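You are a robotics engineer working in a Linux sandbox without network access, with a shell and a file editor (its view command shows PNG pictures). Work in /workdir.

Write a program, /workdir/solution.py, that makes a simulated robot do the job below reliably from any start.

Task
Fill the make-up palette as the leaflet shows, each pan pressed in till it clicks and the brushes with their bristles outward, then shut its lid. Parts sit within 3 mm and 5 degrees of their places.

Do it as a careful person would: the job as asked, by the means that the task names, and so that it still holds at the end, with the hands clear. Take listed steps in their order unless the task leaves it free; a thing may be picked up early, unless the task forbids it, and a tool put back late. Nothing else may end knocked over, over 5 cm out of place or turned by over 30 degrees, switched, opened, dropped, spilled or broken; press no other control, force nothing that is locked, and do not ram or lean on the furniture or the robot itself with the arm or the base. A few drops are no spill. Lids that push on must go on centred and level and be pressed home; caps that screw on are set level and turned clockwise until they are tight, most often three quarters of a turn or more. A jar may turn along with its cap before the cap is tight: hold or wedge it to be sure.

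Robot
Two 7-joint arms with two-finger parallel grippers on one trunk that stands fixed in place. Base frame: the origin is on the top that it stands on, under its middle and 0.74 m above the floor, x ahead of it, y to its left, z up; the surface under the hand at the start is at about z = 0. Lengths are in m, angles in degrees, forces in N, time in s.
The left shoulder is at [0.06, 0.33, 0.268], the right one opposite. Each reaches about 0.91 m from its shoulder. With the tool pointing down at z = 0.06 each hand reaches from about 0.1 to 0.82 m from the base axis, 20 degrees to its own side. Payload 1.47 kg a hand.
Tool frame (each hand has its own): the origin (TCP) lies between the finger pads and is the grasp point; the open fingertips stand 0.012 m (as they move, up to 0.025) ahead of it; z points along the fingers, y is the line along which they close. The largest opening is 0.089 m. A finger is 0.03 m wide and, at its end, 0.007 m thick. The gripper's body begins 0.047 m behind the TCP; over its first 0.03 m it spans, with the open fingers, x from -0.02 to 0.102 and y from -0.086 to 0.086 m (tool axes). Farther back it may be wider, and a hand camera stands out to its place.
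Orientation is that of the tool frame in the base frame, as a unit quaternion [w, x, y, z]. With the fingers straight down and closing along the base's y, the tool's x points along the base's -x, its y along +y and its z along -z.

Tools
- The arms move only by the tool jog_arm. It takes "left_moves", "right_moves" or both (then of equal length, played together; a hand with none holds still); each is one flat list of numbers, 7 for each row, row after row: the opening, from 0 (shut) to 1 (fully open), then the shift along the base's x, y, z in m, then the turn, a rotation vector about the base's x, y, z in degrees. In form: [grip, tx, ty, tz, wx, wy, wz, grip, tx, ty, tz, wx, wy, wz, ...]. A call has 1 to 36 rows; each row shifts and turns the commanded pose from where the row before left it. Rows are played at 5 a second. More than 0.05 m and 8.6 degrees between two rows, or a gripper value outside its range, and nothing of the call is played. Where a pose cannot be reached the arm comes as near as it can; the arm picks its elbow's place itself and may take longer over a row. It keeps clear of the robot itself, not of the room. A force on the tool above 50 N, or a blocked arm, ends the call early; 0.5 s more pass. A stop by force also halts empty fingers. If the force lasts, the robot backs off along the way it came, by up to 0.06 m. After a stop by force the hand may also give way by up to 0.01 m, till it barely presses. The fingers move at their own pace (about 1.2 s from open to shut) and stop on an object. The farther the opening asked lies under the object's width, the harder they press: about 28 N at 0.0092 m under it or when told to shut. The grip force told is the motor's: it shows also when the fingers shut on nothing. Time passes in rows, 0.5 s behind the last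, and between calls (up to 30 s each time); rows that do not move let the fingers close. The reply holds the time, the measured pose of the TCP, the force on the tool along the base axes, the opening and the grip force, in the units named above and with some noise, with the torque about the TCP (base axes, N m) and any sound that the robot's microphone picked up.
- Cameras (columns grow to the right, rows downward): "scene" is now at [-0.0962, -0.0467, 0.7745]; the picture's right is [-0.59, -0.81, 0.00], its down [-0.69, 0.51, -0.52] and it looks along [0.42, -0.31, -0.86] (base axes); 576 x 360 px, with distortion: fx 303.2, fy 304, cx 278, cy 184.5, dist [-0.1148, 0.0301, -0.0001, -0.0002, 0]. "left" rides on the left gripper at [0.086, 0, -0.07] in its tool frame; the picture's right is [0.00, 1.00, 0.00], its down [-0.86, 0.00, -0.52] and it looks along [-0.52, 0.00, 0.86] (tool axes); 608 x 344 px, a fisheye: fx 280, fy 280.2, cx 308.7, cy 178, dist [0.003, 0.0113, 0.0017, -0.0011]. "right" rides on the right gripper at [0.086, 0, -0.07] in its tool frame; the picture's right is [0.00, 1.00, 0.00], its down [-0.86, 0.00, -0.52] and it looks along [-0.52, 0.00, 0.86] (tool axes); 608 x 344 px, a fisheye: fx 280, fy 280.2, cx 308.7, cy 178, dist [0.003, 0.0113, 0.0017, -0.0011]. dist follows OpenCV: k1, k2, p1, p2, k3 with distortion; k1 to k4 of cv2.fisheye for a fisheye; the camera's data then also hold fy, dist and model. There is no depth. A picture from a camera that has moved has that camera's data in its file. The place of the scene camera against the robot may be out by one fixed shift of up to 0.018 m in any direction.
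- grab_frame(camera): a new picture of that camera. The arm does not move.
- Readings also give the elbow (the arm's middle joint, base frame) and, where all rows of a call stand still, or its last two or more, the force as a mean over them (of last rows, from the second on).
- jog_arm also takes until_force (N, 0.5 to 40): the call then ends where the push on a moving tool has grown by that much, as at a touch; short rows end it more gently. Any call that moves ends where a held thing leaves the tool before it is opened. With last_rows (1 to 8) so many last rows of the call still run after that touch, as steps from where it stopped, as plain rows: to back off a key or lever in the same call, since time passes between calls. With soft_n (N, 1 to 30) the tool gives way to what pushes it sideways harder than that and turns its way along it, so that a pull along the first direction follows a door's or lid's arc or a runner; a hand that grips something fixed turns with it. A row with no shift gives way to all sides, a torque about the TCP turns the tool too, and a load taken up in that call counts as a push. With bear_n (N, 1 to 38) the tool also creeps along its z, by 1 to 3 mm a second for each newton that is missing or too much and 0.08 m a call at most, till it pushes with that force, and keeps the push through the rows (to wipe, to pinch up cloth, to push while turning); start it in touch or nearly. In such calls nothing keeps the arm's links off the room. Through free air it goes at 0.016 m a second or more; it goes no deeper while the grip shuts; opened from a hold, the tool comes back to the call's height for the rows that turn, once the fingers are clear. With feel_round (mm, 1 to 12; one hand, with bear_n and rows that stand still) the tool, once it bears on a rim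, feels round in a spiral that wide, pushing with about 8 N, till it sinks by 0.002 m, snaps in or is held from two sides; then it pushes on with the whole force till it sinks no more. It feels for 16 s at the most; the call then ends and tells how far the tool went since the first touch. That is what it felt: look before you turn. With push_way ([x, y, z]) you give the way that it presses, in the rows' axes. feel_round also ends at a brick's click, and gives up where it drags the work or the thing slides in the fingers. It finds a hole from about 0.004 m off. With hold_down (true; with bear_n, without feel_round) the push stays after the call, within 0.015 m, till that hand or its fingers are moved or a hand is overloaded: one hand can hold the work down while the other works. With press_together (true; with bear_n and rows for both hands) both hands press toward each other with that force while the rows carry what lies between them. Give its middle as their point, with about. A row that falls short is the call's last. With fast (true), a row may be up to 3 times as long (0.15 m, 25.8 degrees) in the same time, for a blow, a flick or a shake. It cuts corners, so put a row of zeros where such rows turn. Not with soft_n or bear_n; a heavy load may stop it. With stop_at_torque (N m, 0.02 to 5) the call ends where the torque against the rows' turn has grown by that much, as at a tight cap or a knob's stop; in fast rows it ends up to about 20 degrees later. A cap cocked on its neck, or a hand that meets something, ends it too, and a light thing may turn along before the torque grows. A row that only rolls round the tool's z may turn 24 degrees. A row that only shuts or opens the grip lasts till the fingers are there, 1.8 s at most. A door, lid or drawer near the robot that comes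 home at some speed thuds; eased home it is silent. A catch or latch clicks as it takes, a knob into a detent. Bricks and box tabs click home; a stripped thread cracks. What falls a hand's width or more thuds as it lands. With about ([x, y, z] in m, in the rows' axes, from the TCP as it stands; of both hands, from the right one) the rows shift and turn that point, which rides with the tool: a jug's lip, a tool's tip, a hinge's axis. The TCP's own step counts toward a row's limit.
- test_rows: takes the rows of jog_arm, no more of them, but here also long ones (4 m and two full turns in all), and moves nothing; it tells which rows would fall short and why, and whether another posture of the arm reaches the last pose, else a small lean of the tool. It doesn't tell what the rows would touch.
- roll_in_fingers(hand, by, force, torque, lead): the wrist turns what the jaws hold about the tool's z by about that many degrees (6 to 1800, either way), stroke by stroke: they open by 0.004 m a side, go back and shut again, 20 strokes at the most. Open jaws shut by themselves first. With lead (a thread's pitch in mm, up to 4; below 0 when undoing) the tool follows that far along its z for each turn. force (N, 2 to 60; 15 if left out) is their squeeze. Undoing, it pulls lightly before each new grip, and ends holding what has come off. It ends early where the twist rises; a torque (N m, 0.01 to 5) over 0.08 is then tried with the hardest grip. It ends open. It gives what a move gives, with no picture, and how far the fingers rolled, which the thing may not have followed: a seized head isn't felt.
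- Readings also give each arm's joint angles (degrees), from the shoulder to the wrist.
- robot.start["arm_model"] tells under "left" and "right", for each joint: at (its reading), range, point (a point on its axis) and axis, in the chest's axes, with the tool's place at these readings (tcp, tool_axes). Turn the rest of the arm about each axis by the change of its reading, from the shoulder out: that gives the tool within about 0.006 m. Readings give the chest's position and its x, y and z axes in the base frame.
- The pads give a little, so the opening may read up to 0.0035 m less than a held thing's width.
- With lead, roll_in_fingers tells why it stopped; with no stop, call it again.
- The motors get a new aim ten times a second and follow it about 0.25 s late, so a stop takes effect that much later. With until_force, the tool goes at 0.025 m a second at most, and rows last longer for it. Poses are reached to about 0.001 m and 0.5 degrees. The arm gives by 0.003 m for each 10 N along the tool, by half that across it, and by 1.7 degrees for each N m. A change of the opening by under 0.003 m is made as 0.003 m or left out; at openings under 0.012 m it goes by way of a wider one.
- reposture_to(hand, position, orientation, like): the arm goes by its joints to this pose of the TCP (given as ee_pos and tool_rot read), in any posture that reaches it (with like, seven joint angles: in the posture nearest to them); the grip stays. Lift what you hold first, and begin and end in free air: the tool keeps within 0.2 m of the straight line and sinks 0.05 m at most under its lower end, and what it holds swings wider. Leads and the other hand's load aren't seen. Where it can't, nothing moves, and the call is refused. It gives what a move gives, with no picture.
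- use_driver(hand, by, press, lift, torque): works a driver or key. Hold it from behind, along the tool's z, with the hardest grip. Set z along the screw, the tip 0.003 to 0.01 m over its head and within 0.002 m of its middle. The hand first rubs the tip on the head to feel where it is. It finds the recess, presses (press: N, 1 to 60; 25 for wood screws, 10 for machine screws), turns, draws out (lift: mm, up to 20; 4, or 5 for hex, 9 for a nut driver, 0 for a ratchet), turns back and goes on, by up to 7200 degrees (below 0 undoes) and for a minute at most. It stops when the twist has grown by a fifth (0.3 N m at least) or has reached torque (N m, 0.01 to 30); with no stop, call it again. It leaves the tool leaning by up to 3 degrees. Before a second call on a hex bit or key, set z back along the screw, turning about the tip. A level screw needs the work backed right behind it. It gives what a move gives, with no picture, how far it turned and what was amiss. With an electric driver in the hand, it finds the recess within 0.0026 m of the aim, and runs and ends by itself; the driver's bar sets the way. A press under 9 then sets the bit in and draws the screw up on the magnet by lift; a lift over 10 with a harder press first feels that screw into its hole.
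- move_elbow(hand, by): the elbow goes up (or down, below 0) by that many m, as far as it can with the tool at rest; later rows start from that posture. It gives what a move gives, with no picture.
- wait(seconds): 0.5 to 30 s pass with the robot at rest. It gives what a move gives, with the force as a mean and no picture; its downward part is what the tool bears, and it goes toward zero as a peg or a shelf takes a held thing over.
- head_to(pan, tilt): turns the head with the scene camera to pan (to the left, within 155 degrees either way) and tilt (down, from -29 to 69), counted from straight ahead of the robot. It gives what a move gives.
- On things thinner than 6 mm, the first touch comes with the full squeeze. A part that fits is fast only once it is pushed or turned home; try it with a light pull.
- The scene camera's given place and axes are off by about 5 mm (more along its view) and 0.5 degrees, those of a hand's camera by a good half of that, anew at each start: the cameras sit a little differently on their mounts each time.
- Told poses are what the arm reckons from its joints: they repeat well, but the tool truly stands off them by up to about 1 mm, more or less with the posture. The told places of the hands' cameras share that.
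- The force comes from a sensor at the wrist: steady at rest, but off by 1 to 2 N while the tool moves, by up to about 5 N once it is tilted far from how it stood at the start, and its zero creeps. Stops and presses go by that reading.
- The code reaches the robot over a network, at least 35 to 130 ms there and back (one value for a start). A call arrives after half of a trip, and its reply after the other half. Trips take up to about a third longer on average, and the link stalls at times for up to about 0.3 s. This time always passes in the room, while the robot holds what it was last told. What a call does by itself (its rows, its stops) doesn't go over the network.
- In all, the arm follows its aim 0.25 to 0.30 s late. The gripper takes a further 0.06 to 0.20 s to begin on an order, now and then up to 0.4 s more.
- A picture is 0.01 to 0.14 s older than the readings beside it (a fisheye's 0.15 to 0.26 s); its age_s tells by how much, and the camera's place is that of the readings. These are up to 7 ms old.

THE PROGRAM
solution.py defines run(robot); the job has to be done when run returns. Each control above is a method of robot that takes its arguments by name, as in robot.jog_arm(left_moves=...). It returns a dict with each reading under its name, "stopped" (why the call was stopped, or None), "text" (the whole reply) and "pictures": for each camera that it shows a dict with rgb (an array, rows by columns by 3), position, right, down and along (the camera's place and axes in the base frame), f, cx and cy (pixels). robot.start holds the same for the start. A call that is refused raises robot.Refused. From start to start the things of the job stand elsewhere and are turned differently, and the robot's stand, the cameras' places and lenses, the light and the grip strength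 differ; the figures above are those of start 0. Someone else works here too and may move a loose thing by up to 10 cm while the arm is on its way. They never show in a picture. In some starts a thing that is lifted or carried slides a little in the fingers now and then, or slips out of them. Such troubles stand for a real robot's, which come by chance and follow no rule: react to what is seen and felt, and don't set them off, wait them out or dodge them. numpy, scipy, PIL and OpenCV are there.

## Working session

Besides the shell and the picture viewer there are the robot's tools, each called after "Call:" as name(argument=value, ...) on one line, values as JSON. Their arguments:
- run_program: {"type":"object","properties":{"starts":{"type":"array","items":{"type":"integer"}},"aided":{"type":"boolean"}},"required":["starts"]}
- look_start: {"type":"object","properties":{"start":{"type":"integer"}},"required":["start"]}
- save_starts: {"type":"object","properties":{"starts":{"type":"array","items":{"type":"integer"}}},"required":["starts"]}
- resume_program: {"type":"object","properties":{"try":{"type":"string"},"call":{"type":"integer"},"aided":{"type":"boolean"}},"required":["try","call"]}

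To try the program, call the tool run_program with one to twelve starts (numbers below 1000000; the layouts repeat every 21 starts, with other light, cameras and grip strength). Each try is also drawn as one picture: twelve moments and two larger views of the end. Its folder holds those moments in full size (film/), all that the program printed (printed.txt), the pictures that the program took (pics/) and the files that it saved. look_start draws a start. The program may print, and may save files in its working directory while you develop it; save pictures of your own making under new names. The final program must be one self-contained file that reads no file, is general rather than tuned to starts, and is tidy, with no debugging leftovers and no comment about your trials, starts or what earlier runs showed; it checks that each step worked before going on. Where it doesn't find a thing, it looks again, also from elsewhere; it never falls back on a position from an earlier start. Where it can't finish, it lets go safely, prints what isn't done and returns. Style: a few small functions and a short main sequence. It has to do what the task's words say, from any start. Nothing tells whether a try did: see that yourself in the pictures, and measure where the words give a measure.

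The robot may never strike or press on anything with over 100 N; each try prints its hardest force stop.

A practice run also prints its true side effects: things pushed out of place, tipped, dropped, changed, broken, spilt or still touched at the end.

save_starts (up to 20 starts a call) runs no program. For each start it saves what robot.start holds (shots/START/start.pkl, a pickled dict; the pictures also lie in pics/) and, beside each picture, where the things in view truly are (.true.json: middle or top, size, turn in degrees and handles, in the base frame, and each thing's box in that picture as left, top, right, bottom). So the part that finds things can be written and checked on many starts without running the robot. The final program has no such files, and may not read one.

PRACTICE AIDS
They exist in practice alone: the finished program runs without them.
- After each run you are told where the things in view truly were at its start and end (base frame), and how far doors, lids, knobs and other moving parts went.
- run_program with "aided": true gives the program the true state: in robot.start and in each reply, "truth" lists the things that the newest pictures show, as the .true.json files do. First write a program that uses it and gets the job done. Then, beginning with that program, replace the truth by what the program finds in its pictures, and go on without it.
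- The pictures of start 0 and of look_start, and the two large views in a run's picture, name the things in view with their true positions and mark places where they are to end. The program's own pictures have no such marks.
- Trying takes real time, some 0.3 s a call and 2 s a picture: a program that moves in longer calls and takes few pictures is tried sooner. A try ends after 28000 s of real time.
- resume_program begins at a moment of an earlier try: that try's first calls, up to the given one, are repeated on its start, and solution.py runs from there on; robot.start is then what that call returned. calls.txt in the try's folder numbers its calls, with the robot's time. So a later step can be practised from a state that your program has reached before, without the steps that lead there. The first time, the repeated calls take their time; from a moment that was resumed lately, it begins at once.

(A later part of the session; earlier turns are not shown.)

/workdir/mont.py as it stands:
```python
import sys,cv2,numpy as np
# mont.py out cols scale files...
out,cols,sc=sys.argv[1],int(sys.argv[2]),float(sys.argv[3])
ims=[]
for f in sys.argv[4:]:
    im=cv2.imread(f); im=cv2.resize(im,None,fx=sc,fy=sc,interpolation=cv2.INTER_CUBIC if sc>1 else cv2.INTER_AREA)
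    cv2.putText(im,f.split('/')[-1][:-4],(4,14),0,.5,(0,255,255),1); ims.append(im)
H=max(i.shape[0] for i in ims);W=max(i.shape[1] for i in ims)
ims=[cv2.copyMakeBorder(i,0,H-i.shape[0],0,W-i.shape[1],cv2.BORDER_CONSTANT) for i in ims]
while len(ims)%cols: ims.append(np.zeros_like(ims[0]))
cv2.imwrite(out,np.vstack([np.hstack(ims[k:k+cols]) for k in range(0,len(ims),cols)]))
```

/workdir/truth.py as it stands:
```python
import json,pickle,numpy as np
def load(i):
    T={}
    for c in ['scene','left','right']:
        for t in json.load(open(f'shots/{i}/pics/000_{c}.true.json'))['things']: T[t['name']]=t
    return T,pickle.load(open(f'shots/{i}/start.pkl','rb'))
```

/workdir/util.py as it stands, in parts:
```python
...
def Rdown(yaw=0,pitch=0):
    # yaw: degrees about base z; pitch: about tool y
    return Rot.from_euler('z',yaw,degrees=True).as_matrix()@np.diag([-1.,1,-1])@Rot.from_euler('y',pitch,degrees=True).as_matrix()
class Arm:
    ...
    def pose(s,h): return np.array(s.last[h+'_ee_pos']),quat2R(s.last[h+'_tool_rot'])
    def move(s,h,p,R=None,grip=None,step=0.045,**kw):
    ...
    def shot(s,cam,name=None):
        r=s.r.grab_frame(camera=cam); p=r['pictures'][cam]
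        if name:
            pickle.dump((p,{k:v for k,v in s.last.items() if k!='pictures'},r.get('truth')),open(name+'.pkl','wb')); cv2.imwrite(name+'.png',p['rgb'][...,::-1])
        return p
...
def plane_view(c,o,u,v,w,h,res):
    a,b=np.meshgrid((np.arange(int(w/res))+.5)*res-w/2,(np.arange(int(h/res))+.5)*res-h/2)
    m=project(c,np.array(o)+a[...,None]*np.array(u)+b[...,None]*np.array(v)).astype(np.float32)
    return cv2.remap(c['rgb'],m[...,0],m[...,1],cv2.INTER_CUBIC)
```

View /workdir/pics/a.png

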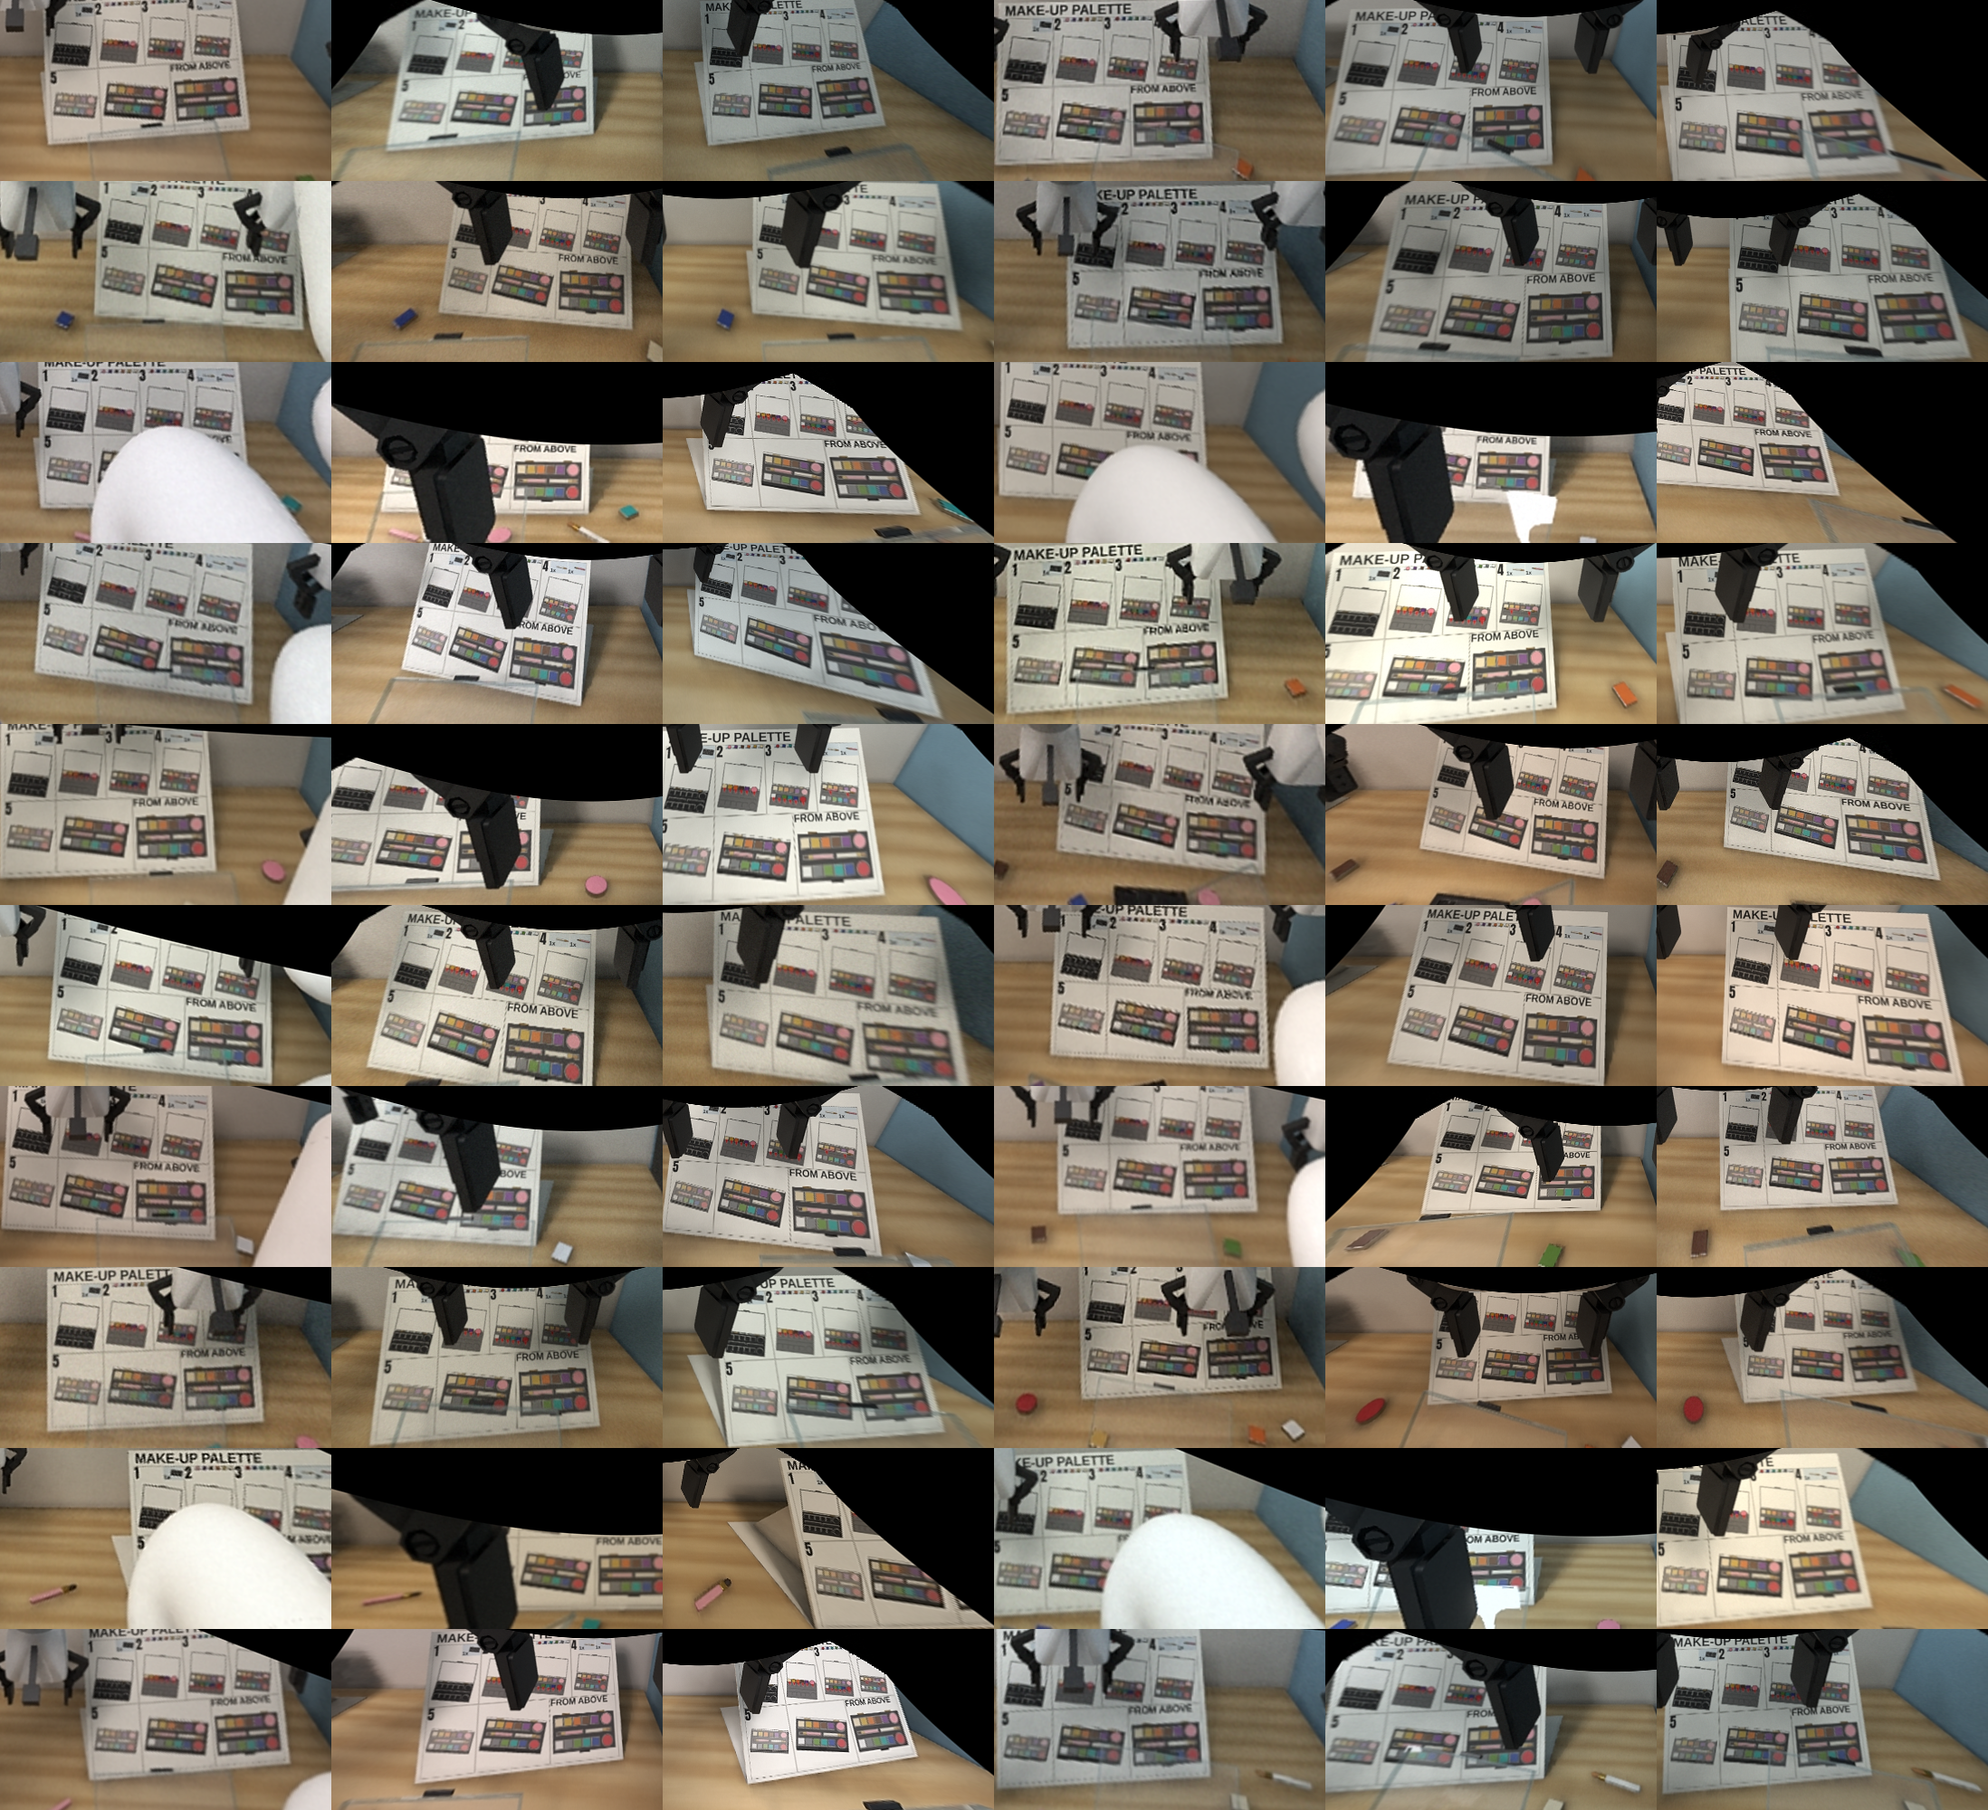

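Call:
run_program(starts=[1])

```text
start 1: the program ran to its end; ended at 32 s after 35 calls; force stops 0; side effects: none; picture: runs/003_start1/film.png
truly, at the start (base frame, m): make-up palette middle [0.278, -0.069, 0.007], turned -108.0 degrees; pink eye brush middle [0.233, 0.129, 0.005], turned 169.0 degrees; white eye brush middle [0.273, -0.375, 0.005], turned 6.0 degrees; champagne eye shadow pan middle [0.173, -0.247, 0.006], turned -168.0 degrees; gilt eye shadow pan middle [0.221, 0.218, 0.006], turned -13.0 degrees; copper eye shadow pan middle [0.442, -0.268, 0.006], turned -40.0 degrees; cocoa eye shadow pan middle [0.049, 0.195, 0.006], turned -109.0 degrees; plum eye shadow pan middle [0.3, 0.231, 0.006], turned -43.0 degrees; frost eye shadow pan middle [0.042, -0.244, 0.006], turned 26.0 degrees; slate eye shadow pan middle [0.402, 0.13, 0.006], turned 61.0 degrees; moss eye shadow pan middle [0.388, -0.241, 0.006], turned -4.0 degrees; lagoon eye shadow pan middle [0.319, -0.449, 0.006], turned 176.0 degrees; navy eye shadow pan middle [0.114, 0.171, 0.006], turned 15.0 degrees; petal blush pan middle [0.278, -0.258, 0.006], turned 158.0 degrees; poppy blush pan middle [0.089, -0.035, 0.006], turned -8.0 degrees; header card middle [0.401, 0.375, 0.104], turned -90.0 degrees
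truly, at the end (base frame, m): make-up palette middle [0.278, -0.069, 0.007], turned -108.0 degrees; pink eye brush middle [0.233, 0.129, 0.005], turned 169.0 degrees; white eye brush middle [0.273, -0.375, 0.005], turned 6.0 degrees; champagne eye shadow pan middle [0.173, -0.247, 0.006], turned -168.0 degrees; gilt eye shadow pan middle [0.221, 0.218, 0.006], turned -13.0 degrees; copper eye shadow pan middle [0.442, -0.268, 0.006], turned -40.0 degrees; cocoa eye shadow pan middle [0.049, 0.195, 0.006], turned -109.0 degrees; plum eye shadow pan middle [0.3, 0.231, 0.006], turned -43.0 degrees; frost eye shadow pan middle [0.042, -0.244, 0.006], turned 26.0 degrees; slate eye shadow pan middle [0.402, 0.13, 0.006], turned 61.0 degrees; moss eye shadow pan middle [0.388, -0.241, 0.006], turned -4.0 degrees; lagoon eye shadow pan middle [0.319, -0.449, 0.006], turned 176.0 degrees; navy eye shadow pan middle [0.114, 0.171, 0.006], turned 15.0 degrees; petal blush pan middle [0.278, -0.258, 0.006], turned 158.0 degrees; poppy blush pan middle [0.089, -0.035, 0.006], turned -8.0 degrees; make-up palette lid middle [0.402, -0.109, 0.052], turned to 140.0 degrees (shut 0.0, open 140.0)
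truly, parts that move: make-up palette lid turns from 0 (shut) to 140 (open) degrees: 140 at the start, 140 to 140 on the way, 140 at the end
1 0.0887 16.2
0.6 0.0527 17.8
0.4 0.036 18.8
0.2 0.018 20.3
0.0 0.0 21.8
clock: 25.9
left_ee_pos: [0.3113, 0.2262, 0.3513]
left_tool_rot: [0.281, 0.502, 0.767, -0.283]
left_force: [0.4, 0.3, 0.0]
left_moment: [-0.03, 0.05, -0.03]
left_width: 0.0887
left_gripper_force: 0.1
left_joint angles: [96.0, -115.5, -37.2, 148.1, -47.0, 91.6, -175.3]
left_elbow: [0.1208, 0.6079, 0.18]
left hand out of reach, approached as far as the arm can: row 11 (row 11: joint 2, 7 at its end (1 is at the shoulder); short by 0.005 m and 2.0 degrees)
right_ee_pos: [0.3004, -0.0697, 0.2505]
right_tool_rot: [0.0, 0.003, 1.0, 0.001]
right_force: [0.2, -0.2, -0.1]
right_moment: [0.02, 0.03, 0.0]
right_width: 0.0887
right_gripper_force: 0.0
right_joint angles: [43.7, -23.4, 3.1, 136.1, 1.4, 67.2, -133.7]
right_elbow: [0.0089, -0.3749, 0.5581]
left joints allow a turn about the tool's z of: [0.0, -360.0]
chest position: [-0.0001, 0.0, 0.268]
chest axes: [[1.0, -0.0001, 0.0], [0.0001, 1.0, 0.0], [0.0, 0.0, 1.0]]
head pan, tilt: [-0.9, 68.2]
stops so far: 1
```

```bash
cd /workdir; R=runs/003_start1; python3 - <<'E'
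import cv2,numpy as np
R='/workdir/runs/003_start1/'
ims=[cv2.resize(cv2.rotate(cv2.imread(R+f'x_{k}.png'),cv2.ROTATE_180),None,fx=1.6,fy=1.6,interpolation=cv2.INTER_CUBIC) for k in (0,2,5,3)]
cv2.imwrite('/workdir/pics/a.png',np.vstack([np.hstack(ims[:2]),np.hstack(ims[2:])]))
E
python3 mont.py pics/b.png 3 1 $R/g_{0,1,2,3,4}.png $R/h_{0,1,2,3}.png
```

```text
(no output)
```

View /workdir/pics/a.png

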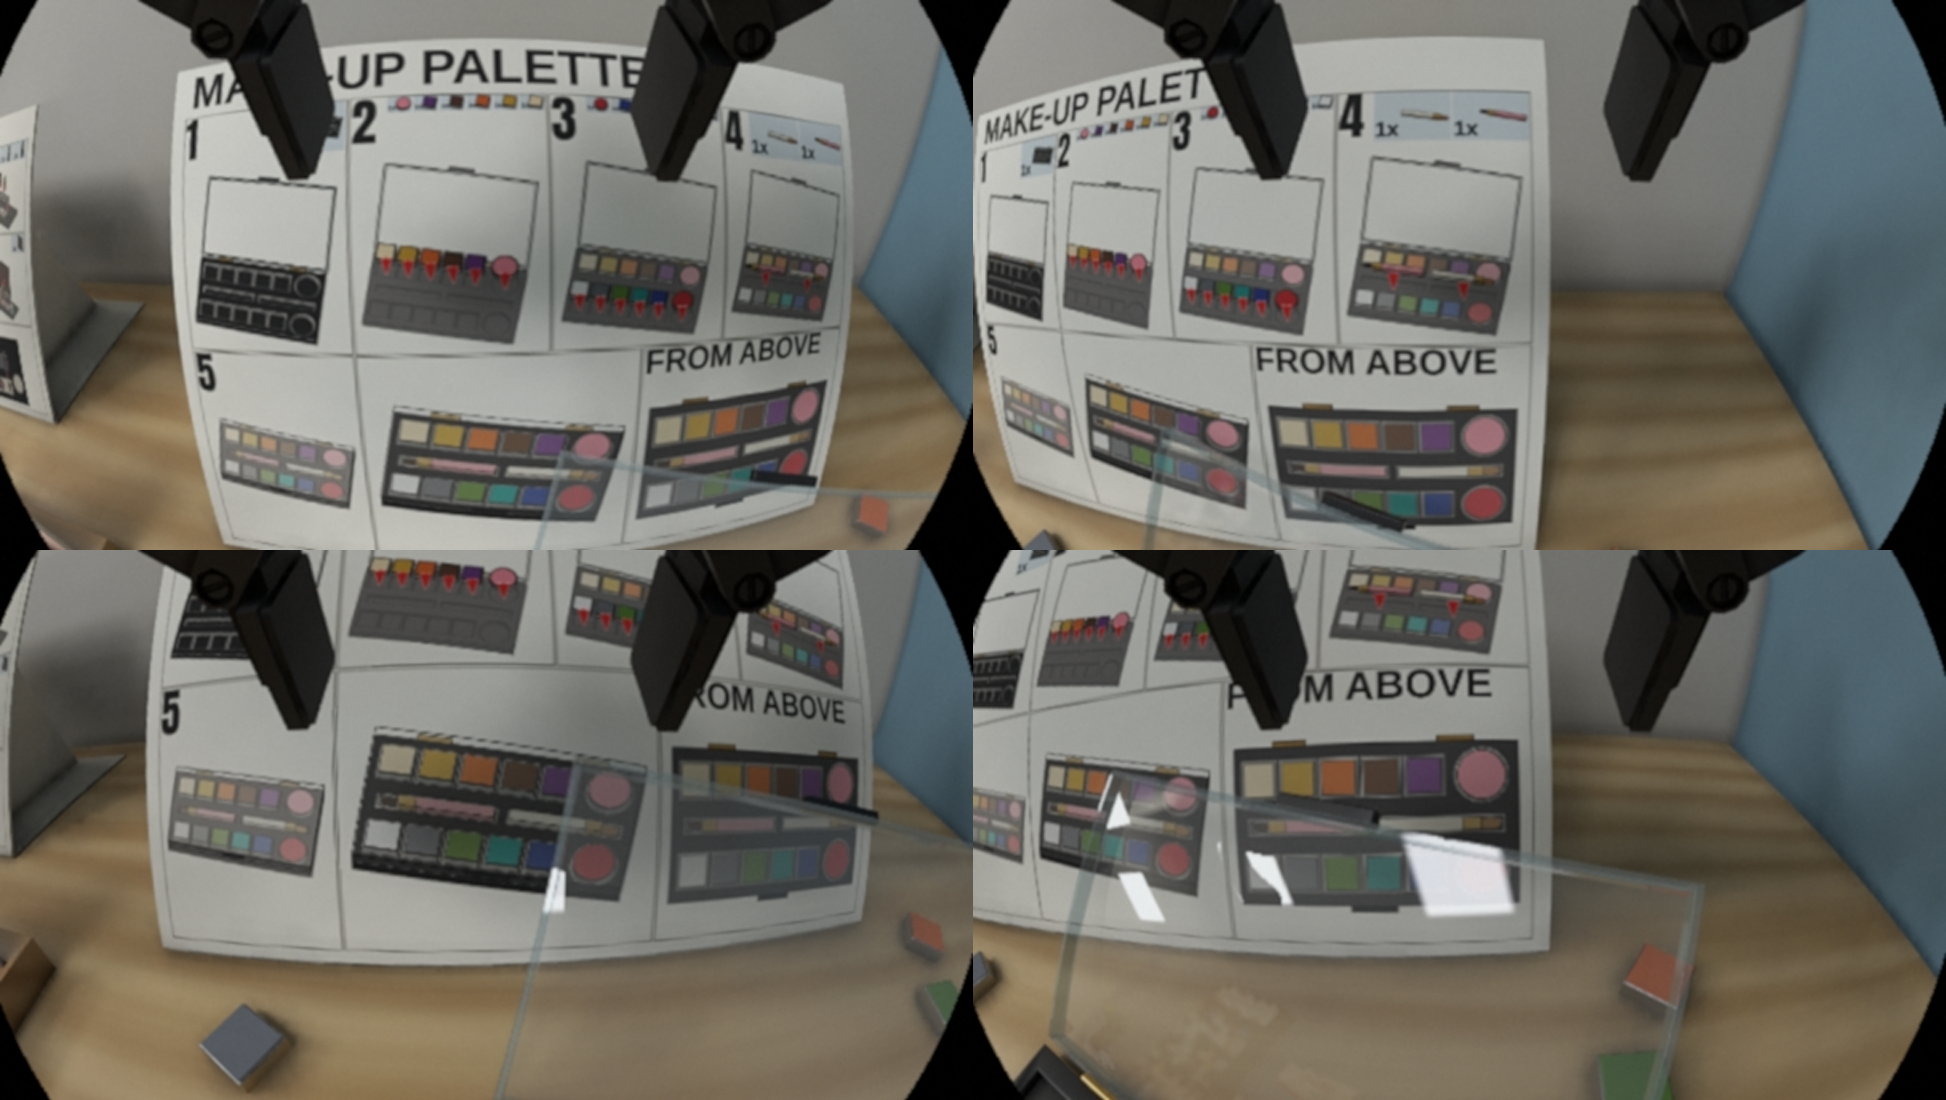

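View /workdir/pics/b.png

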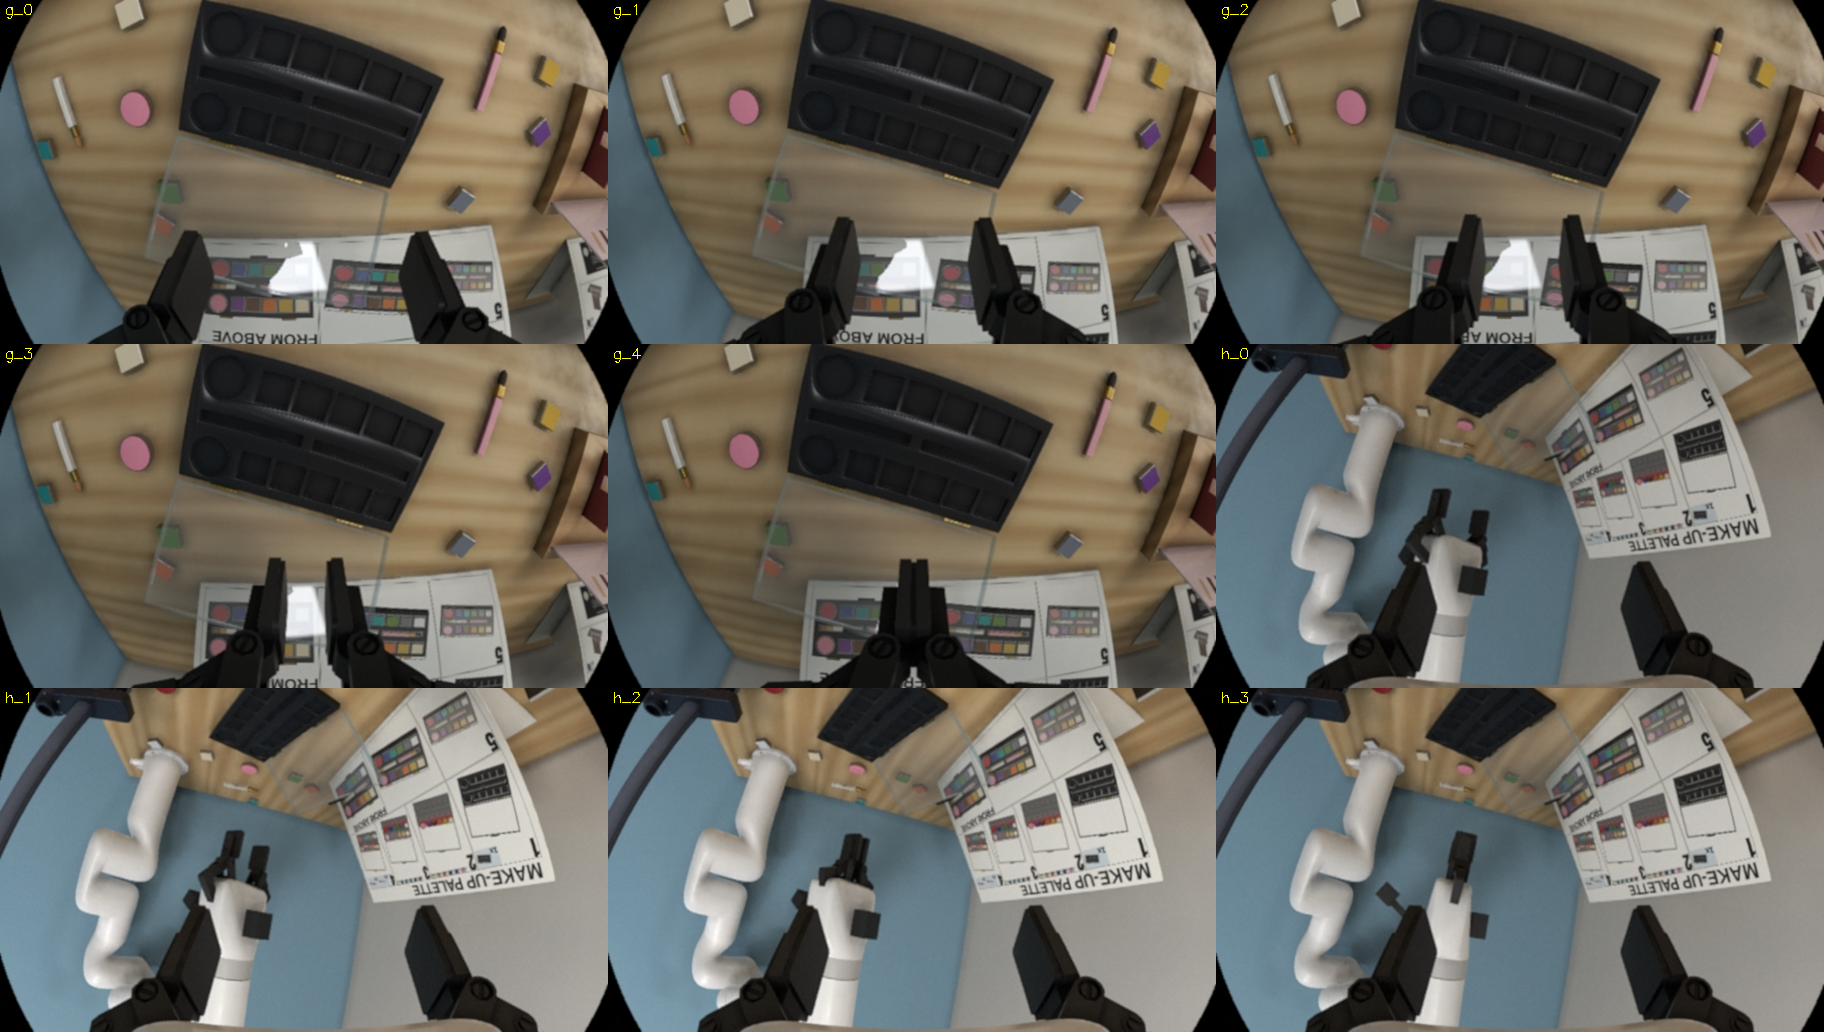

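```bash
cd /workdir
python3 - <<'E'
from util import *
ims=[]
for n in ('x_b','x_c','x_d','x_g'):
    c,last,_=pickle.load(open(f'runs/002_start1/{n}.pkl','rb'))
    a=np.radians(-108);u=np.array([np.cos(a),np.sin(a),0]);v=np.array([-u[1],u[0],0])
    im=plane_view(c,[0.278,-0.069,0.013],u,-v,0.27,0.16,0.0003)
    im=np.clip(im.astype(float)*3.5,0,255).astype(np.uint8)
    for k in range(-13,14): cv2.line(im,(int(450+k*33.33),0),(int(450+k*33.33),8 if k%5 else 18),(255,0,0),1)
    for k in range(-7,8): cv2.line(im,(0,int(266.5+k*33.33)),(8 if k%5 else 18,int(266.5+k*33.33)),(255,0,0),1)
    ims.append(im)
cv2.imwrite('pics/a.png',np.vstack([np.hstack(ims[:2]),np.hstack(ims[2:])])[...,::-1])
E
```

```text
(no output)
```

View /workdir/pics/a.png

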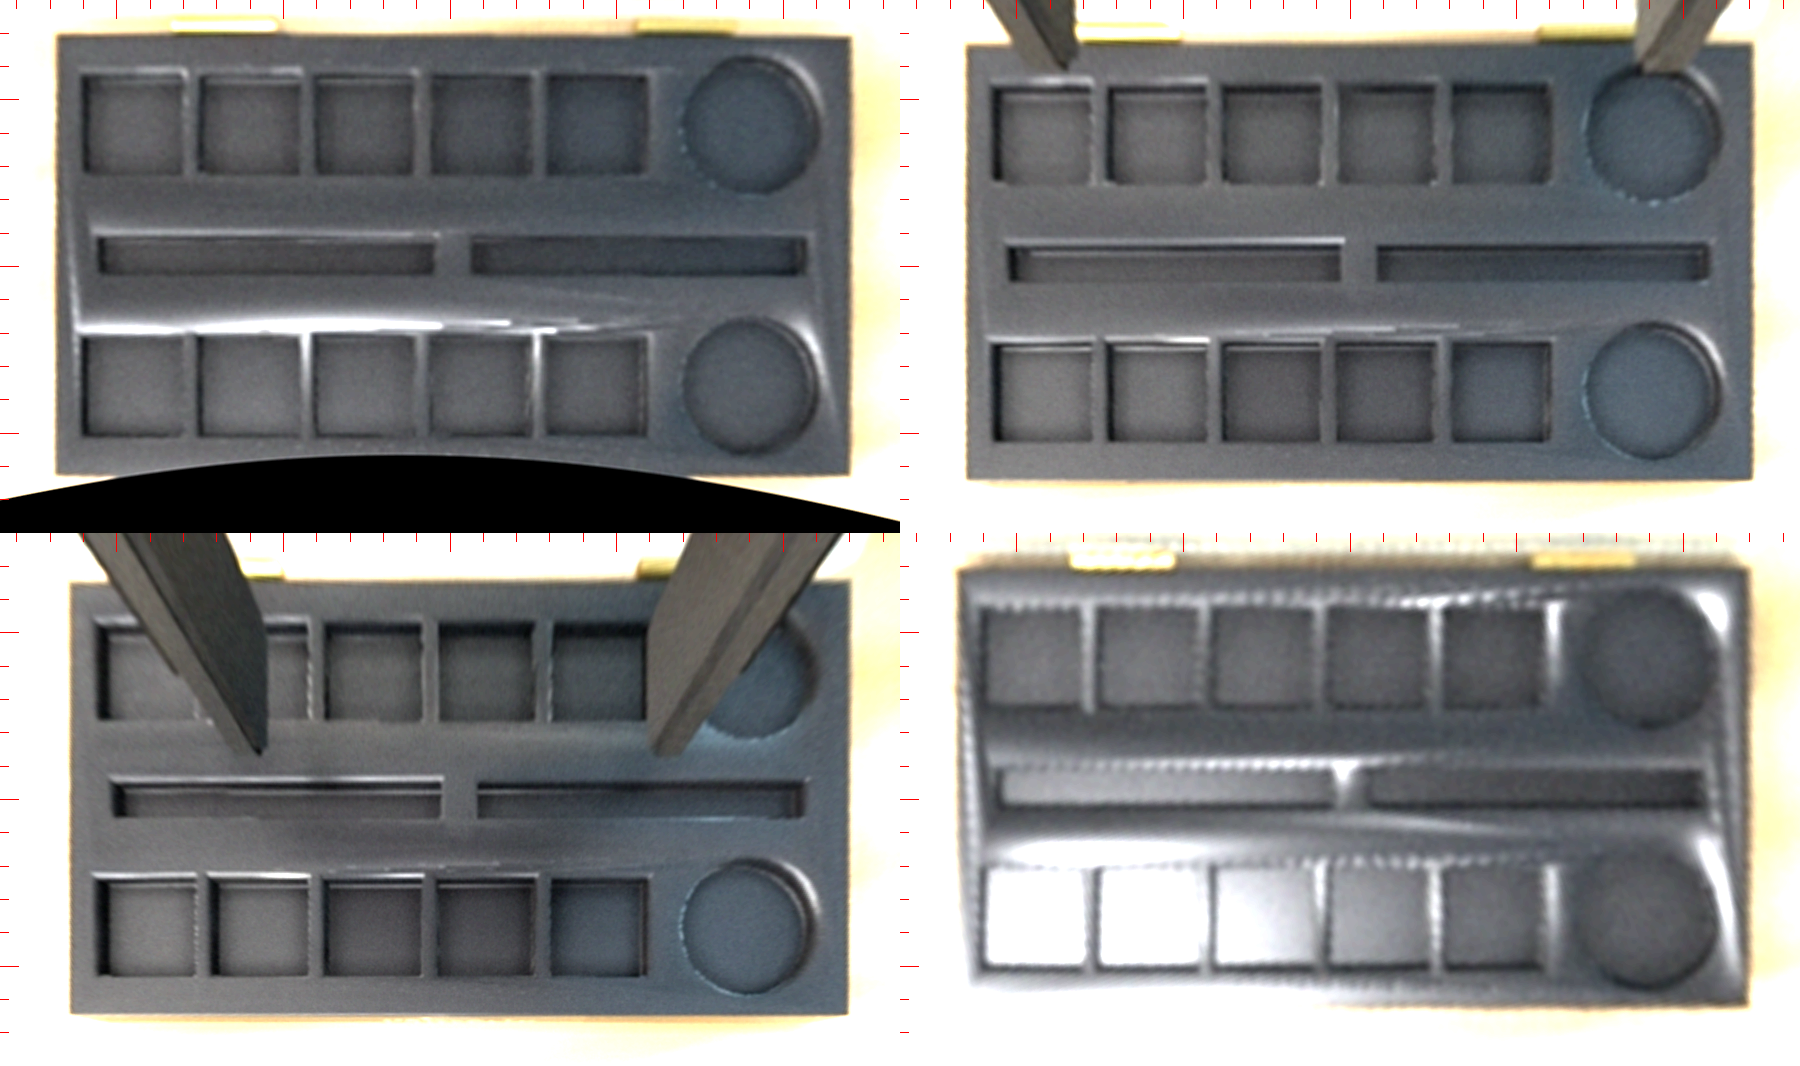

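```bash
cd /workdir; cat >> util.py <<'E'
def brief(r,h):
    extra={k:v for k,v in r.items() if not k.startswith(('left_','right_','chest','head','text','truth','pictures','clock','right joints','left joints')) and v is not None}
    return f"t={r['clock']} p={r[h+'_ee_pos']} F={r[h+'_force']} M={r[h+'_moment']} w={r[h+'_width']} gf={r[h+'_gripper_force']} {extra}"
def jog(a,h,rows,**kw):
    a.last=a.r.jog_arm(**{h+'_moves':[float(x) for r in rows for x in r]},**kw); a.grip[h]=rows[-1][0]; return a.last
def go(a,h,p,R=None,grip=None):
    a.move(h,p,R,grip); e1=np.array(p)-a.pose(h)[0]; a.move(h,p,R); e2=np.array(p)-a.pose(h)[0]
    if VERB: print('  go',np.round(e1*1e3,1),np.round(e2*1e3,1))
VERB=True
def tr(a,name):
    return [t for t in a.r.grab_frame(camera='right')['truth'] if t['name'].startswith(name)][0]
E
cat util.py > solution.py; cat >> solution.py <<'E'
def run(robot):
    a=Arm(robot); h='right'
    a.move('left',[0.35,0.45,0.35])
    P=np.array([0.278,-0.069,0]); ya=-108; an=np.radians(ya);u=np.array([np.cos(an),np.sin(an),0]);v=np.array([-u[1],u[0],0]); Z=np.array([0,0,1.])
    for k,(yaw,z,pit) in enumerate([(-18,0.2,0),(-18,0.12,0),(-18,0.16,25),(-108,0.12,0),(-108,0.2,0),(-198,0.2,0),(-198,0.13,0)]):
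        R=Rdown(yaw,pit); p=P+Z*z-R[:,0]*0.02*(k<5)-v*0.02*(k>=5)
        a.move(h,[*p[:2],0.2],Rdown(yaw,0)); go(a,h,p,R); a.shot(h,'c_%d'%k); print(a.last['right_joint angles'])
    a.move(h,P+Z*0.2,Rdown(-108))
    go(a,h,P+Z*0.06+v*0.016,Rdown(-108),0)
    r=jog(a,h,[[0,0,0,-0.002,0,0,0]]*20,until_force=3); print('deck',brief(r,h)); print(brief(robot.wait(seconds=.5),h))
    a.move(h,P+Z*0.08)
    a.move(h,[0.22,-0.21,0.08]); go(a,h,[0.22,-0.21,0.04])
    r=jog(a,h,[[0,0,0,-0.002,0,0,0]]*20,until_force=3); print('table',brief(r,h)); print(brief(robot.wait(seconds=.5),h))
    go(a,h,[0.22,-0.21,0.04],grip=0.5)
    r=jog(a,h,[[0.5,0,0,-0.002,0,0,0]]*20,until_force=3); print('table .5',brief(r,h)); print(brief(robot.wait(seconds=.5),h))
    go(a,h,[0.22,-0.21,0.04],grip=0.33)
    r=jog(a,h,[[0.33,0,0,-0.002,0,0,0]]*20,until_force=3); print('table .33',brief(r,h)); print(brief(robot.wait(seconds=.5),h))
    for name,c,yaw,well,wy in [('petal',[0.278,-0.258],-108,(0.0916,0.040),-108),('cham',[0.173,-0.247],-78,(-0.0986,0.040),-108)]:
        c=np.array([*c,0])
        a.move(h,c+Z*0.08,Rdown(yaw),0.7); a.shot(h,name+'_0')
        go(a,h,c+Z*0.045); a.shot(h,name+'_1')
        go(a,h,c+Z*0.0295)
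        r=jog(a,h,[[0,0,0,0,0,0,0]]); print('grip',brief(r,h)); a.shot(h,name+'_2')
        a.move(h,c+Z*0.08)
        w=P+u*well[0]+v*well[1]
        a.move(h,w+Z*0.08,Rdown(wy)); go(a,h,w+Z*0.047,Rdown(wy)); a.shot(h,name+'_3'); print(tr(a,name))
        for k in range(14):
            r=jog(a,h,[[0,0,0,-0.001,0,0,0]]); print('ins',brief(r,h))
            if r[h+'_force'][2]>30: break
        a.shot(h,name+'_4'); print(tr(a,name),tr(a,'make'))
        r=jog(a,h,[[0.6,0,0,0,0,0,0]]); print('rel',brief(r,h))
        a.move(h,w+Z*0.06); a.shot(h,name+'_5'); print(tr(a,name))
        a.move(h,w+Z*0.045,grip=0); jog(a,h,[[0,0,0,0,0,0,0]])
        r=jog(a,h,[[0,0,0,-0.002,0,0,0]]*20,until_force=2); print('touch',brief(r,h))
        for k in range(14):
            r=jog(a,h,[[0,0,0,-0.001,0,0,0]]); print('press',brief(r,h))
            if r[h+'_force'][2]>28: break
        a.move(h,w+Z*0.08); a.shot(h,name+'_6'); print(tr(a,name))
E
```

```text
(no output)
```

Call:
run_program(starts=[1], aided=true)

```text
start 1: the program ran to its end; ended at 152 s after 157 calls; force stops 0; side effects: pressed on wallx- with the arm or base; picture: runs/004_start1/film.png
truly, at the start (base frame, m): make-up palette middle [0.278, -0.069, 0.007], turned -108.0 degrees; pink eye brush middle [0.233, 0.129, 0.005], turned 169.0 degrees; white eye brush middle [0.273, -0.375, 0.005], turned 6.0 degrees; champagne eye shadow pan middle [0.173, -0.247, 0.006], turned -168.0 degrees; gilt eye shadow pan middle [0.221, 0.218, 0.006], turned -13.0 degrees; copper eye shadow pan middle [0.442, -0.268, 0.006], turned -40.0 degrees; cocoa eye shadow pan middle [0.049, 0.195, 0.006], turned -109.0 degrees; plum eye shadow pan middle [0.3, 0.231, 0.006], turned -43.0 degrees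; frost eye shadow pan middle [0.042, -0.244, 0.006], turned 26.0 degrees; slate eye shadow pan middle [0.402, 0.13, 0.006], turned 61.0 degrees; moss eye shadow pan middle [0.388, -0.241, 0.006], turned -4.0 degrees; lagoon eye shadow pan middle [0.319, -0.449, 0.006], turned 176.0 degrees; navy eye shadow pan middle [0.114, 0.171, 0.006], turned 15.0 degrees; petal blush pan middle [0.278, -0.258, 0.006], turned 158.0 degrees; poppy blush pan middle [0.089, -0.035, 0.006], turned -8.0 degrees; header card middle [0.401, 0.375, 0.104], turned -90.0 degrees
truly, at the end (base frame, m): make-up palette middle [0.272, -0.066, 0.007], turned -111.0 degrees; pink eye brush middle [0.233, 0.129, 0.005], turned 169.0 degrees; white eye brush middle [0.273, -0.375, 0.005], turned 6.0 degrees; champagne eye shadow pan middle [0.173, -0.247, 0.006], turned -168.0 degrees; gilt eye shadow pan middle [0.221, 0.218, 0.006], turned -13.0 degrees; copper eye shadow pan middle [0.442, -0.268, 0.006], turned -40.0 degrees; cocoa eye shadow pan middle [0.049, 0.195, 0.006], turned -109.0 degrees; plum eye shadow pan middle [0.3, 0.231, 0.006], turned -43.0 degrees; frost eye shadow pan middle [0.042, -0.244, 0.006], turned 26.0 degrees; slate eye shadow pan middle [0.402, 0.13, 0.006], turned 61.0 degrees; moss eye shadow pan middle [0.388, -0.241, 0.006], turned -4.0 degrees; lagoon eye shadow pan middle [0.319, -0.449, 0.006], turned 176.0 degrees; navy eye shadow pan middle [0.114, 0.171, 0.006], turned 15.0 degrees; petal blush pan middle [0.278, -0.258, 0.006], turned 158.0 degrees; poppy blush pan middle [0.089, -0.035, 0.006], turned -8.0 degrees; make-up palette lid middle [0.393, -0.114, 0.052], turned to 140.0 degrees (shut 0.0, open 140.0)
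truly, parts that move: make-up palette lid turns from 0 (shut) to 140 (open) degrees: 140 at the start, 140 to 140 on the way, 140 at the end
.6] M=[0.01, 0.03, 0.02] w=0.0 gf=22.2 {'hardest press of base, trunk or arm so far': '108 N', 'stops so far': 21}
press t=140.6 p=[0.3473, 0.0129, 0.0359] F=[-0.9, -1.4, 5.3] M=[0.02, 0.0, 0.02] w=0.0 gf=22.0 {'hardest press of base, trunk or arm so far': '108 N', 'stops so far': 21}
press t=141.4 p=[0.3474, 0.0129, 0.0359] F=[-0.8, -1.2, 5.2] M=[0.02, 0.0, 0.02] w=0.0 gf=22.0 {'hardest press of base, trunk or arm so far': '108 N', 'stops so far': 21}
press t=142.3 p=[0.3471, 0.012, 0.032] F=[0.0, -0.4, 0.3] M=[-0.09, 0.02, 0.0] w=0.0 gf=21.9 {'hardest press of base, trunk or arm so far': '108 N', 'stops so far': 21}
press t=143.2 p=[0.347, 0.013, 0.032] F=[-0.1, -0.3, 2.0] M=[-0.03, 0.01, 0.01] w=0.0 gf=21.6 {'hardest press of base, trunk or arm so far': '108 N', 'stops so far': 21}
press t=144.0 p=[0.347, 0.0129, 0.032] F=[0.5, 0.8, 2.5] M=[-0.02, -0.03, 0.0] w=0.0 gf=22.0 {'hardest press of base, trunk or arm so far': '108 N', 'stops so far': 21}
press t=144.9 p=[0.3471, 0.0129, 0.032] F=[-0.7, -0.9, 5.9] M=[-0.01, 0.0, 0.0] w=0.0 gf=22.2 {'hardest press of base, trunk or arm so far': '108 N', 'stops so far': 21}
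press t=145.7 p=[0.3471, 0.0129, 0.032] F=[-1.4, -1.7, 8.3] M=[-0.05, 0.03, 0.0] w=0.0 gf=21.8 {'hardest press of base, trunk or arm so far': '108 N', 'stops so far': 21}
press t=146.6 p=[0.3471, 0.013, 0.032] F=[-2.1, -2.5, 10.6] M=[-0.07, 0.05, 0.01] w=0.0 gf=21.6 {'hardest press of base, trunk or arm so far': '108 N', 'stops so far': 21}
press t=147.5 p=[0.3472, 0.0132, 0.032] F=[-2.5, -3.1, 12.6] M=[-0.08, 0.06, 0.0] w=0.0 gf=22.4 {'hardest press of base, trunk or arm so far': '108 N', 'stops so far': 21}
press t=148.3 p=[0.3473, 0.0132, 0.032] F=[-3.5, -2.4, 14.2] M=[-0.1, 0.07, -0.03] w=0.0 gf=21.3 {'hardest press of base, trunk or arm so far': '108 N', 'stops so far': 21}
press t=149.2 p=[0.3473, 0.0132, 0.032] F=[-4.1, -3.3, 16.6] M=[-0.12, 0.11, -0.02] w=0.0 gf=21.5 {'hardest press of base, trunk or arm so far': '108 N', 'stops so far': 21}
press t=150.1 p=[0.3473, 0.0133, 0.0319] F=[-4.1, -3.6, 18.5] M=[-0.14, 0.13, -0.04] w=0.0 gf=21.8 {'hardest press of base, trunk or arm so far': '108 N', 'stops so far': 21}
press t=150.9 p=[0.3473, 0.0133, 0.0319] F=[-3.9, -4.8, 20.6] M=[-0.18, 0.1, -0.01] w=0.0 gf=21.8 {'hardest press of base, trunk or arm so far': '108 N', 'stops so far': 21}
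{'name': 'champagne eye shadow pan', 'centre': [0.173, -0.247, 0.006], 'size': [0.03, 0.03, 0.012], 'yaw': -168.0, 'tilt': 0, 'foot_top_z': [0.0, 0.012]}
```

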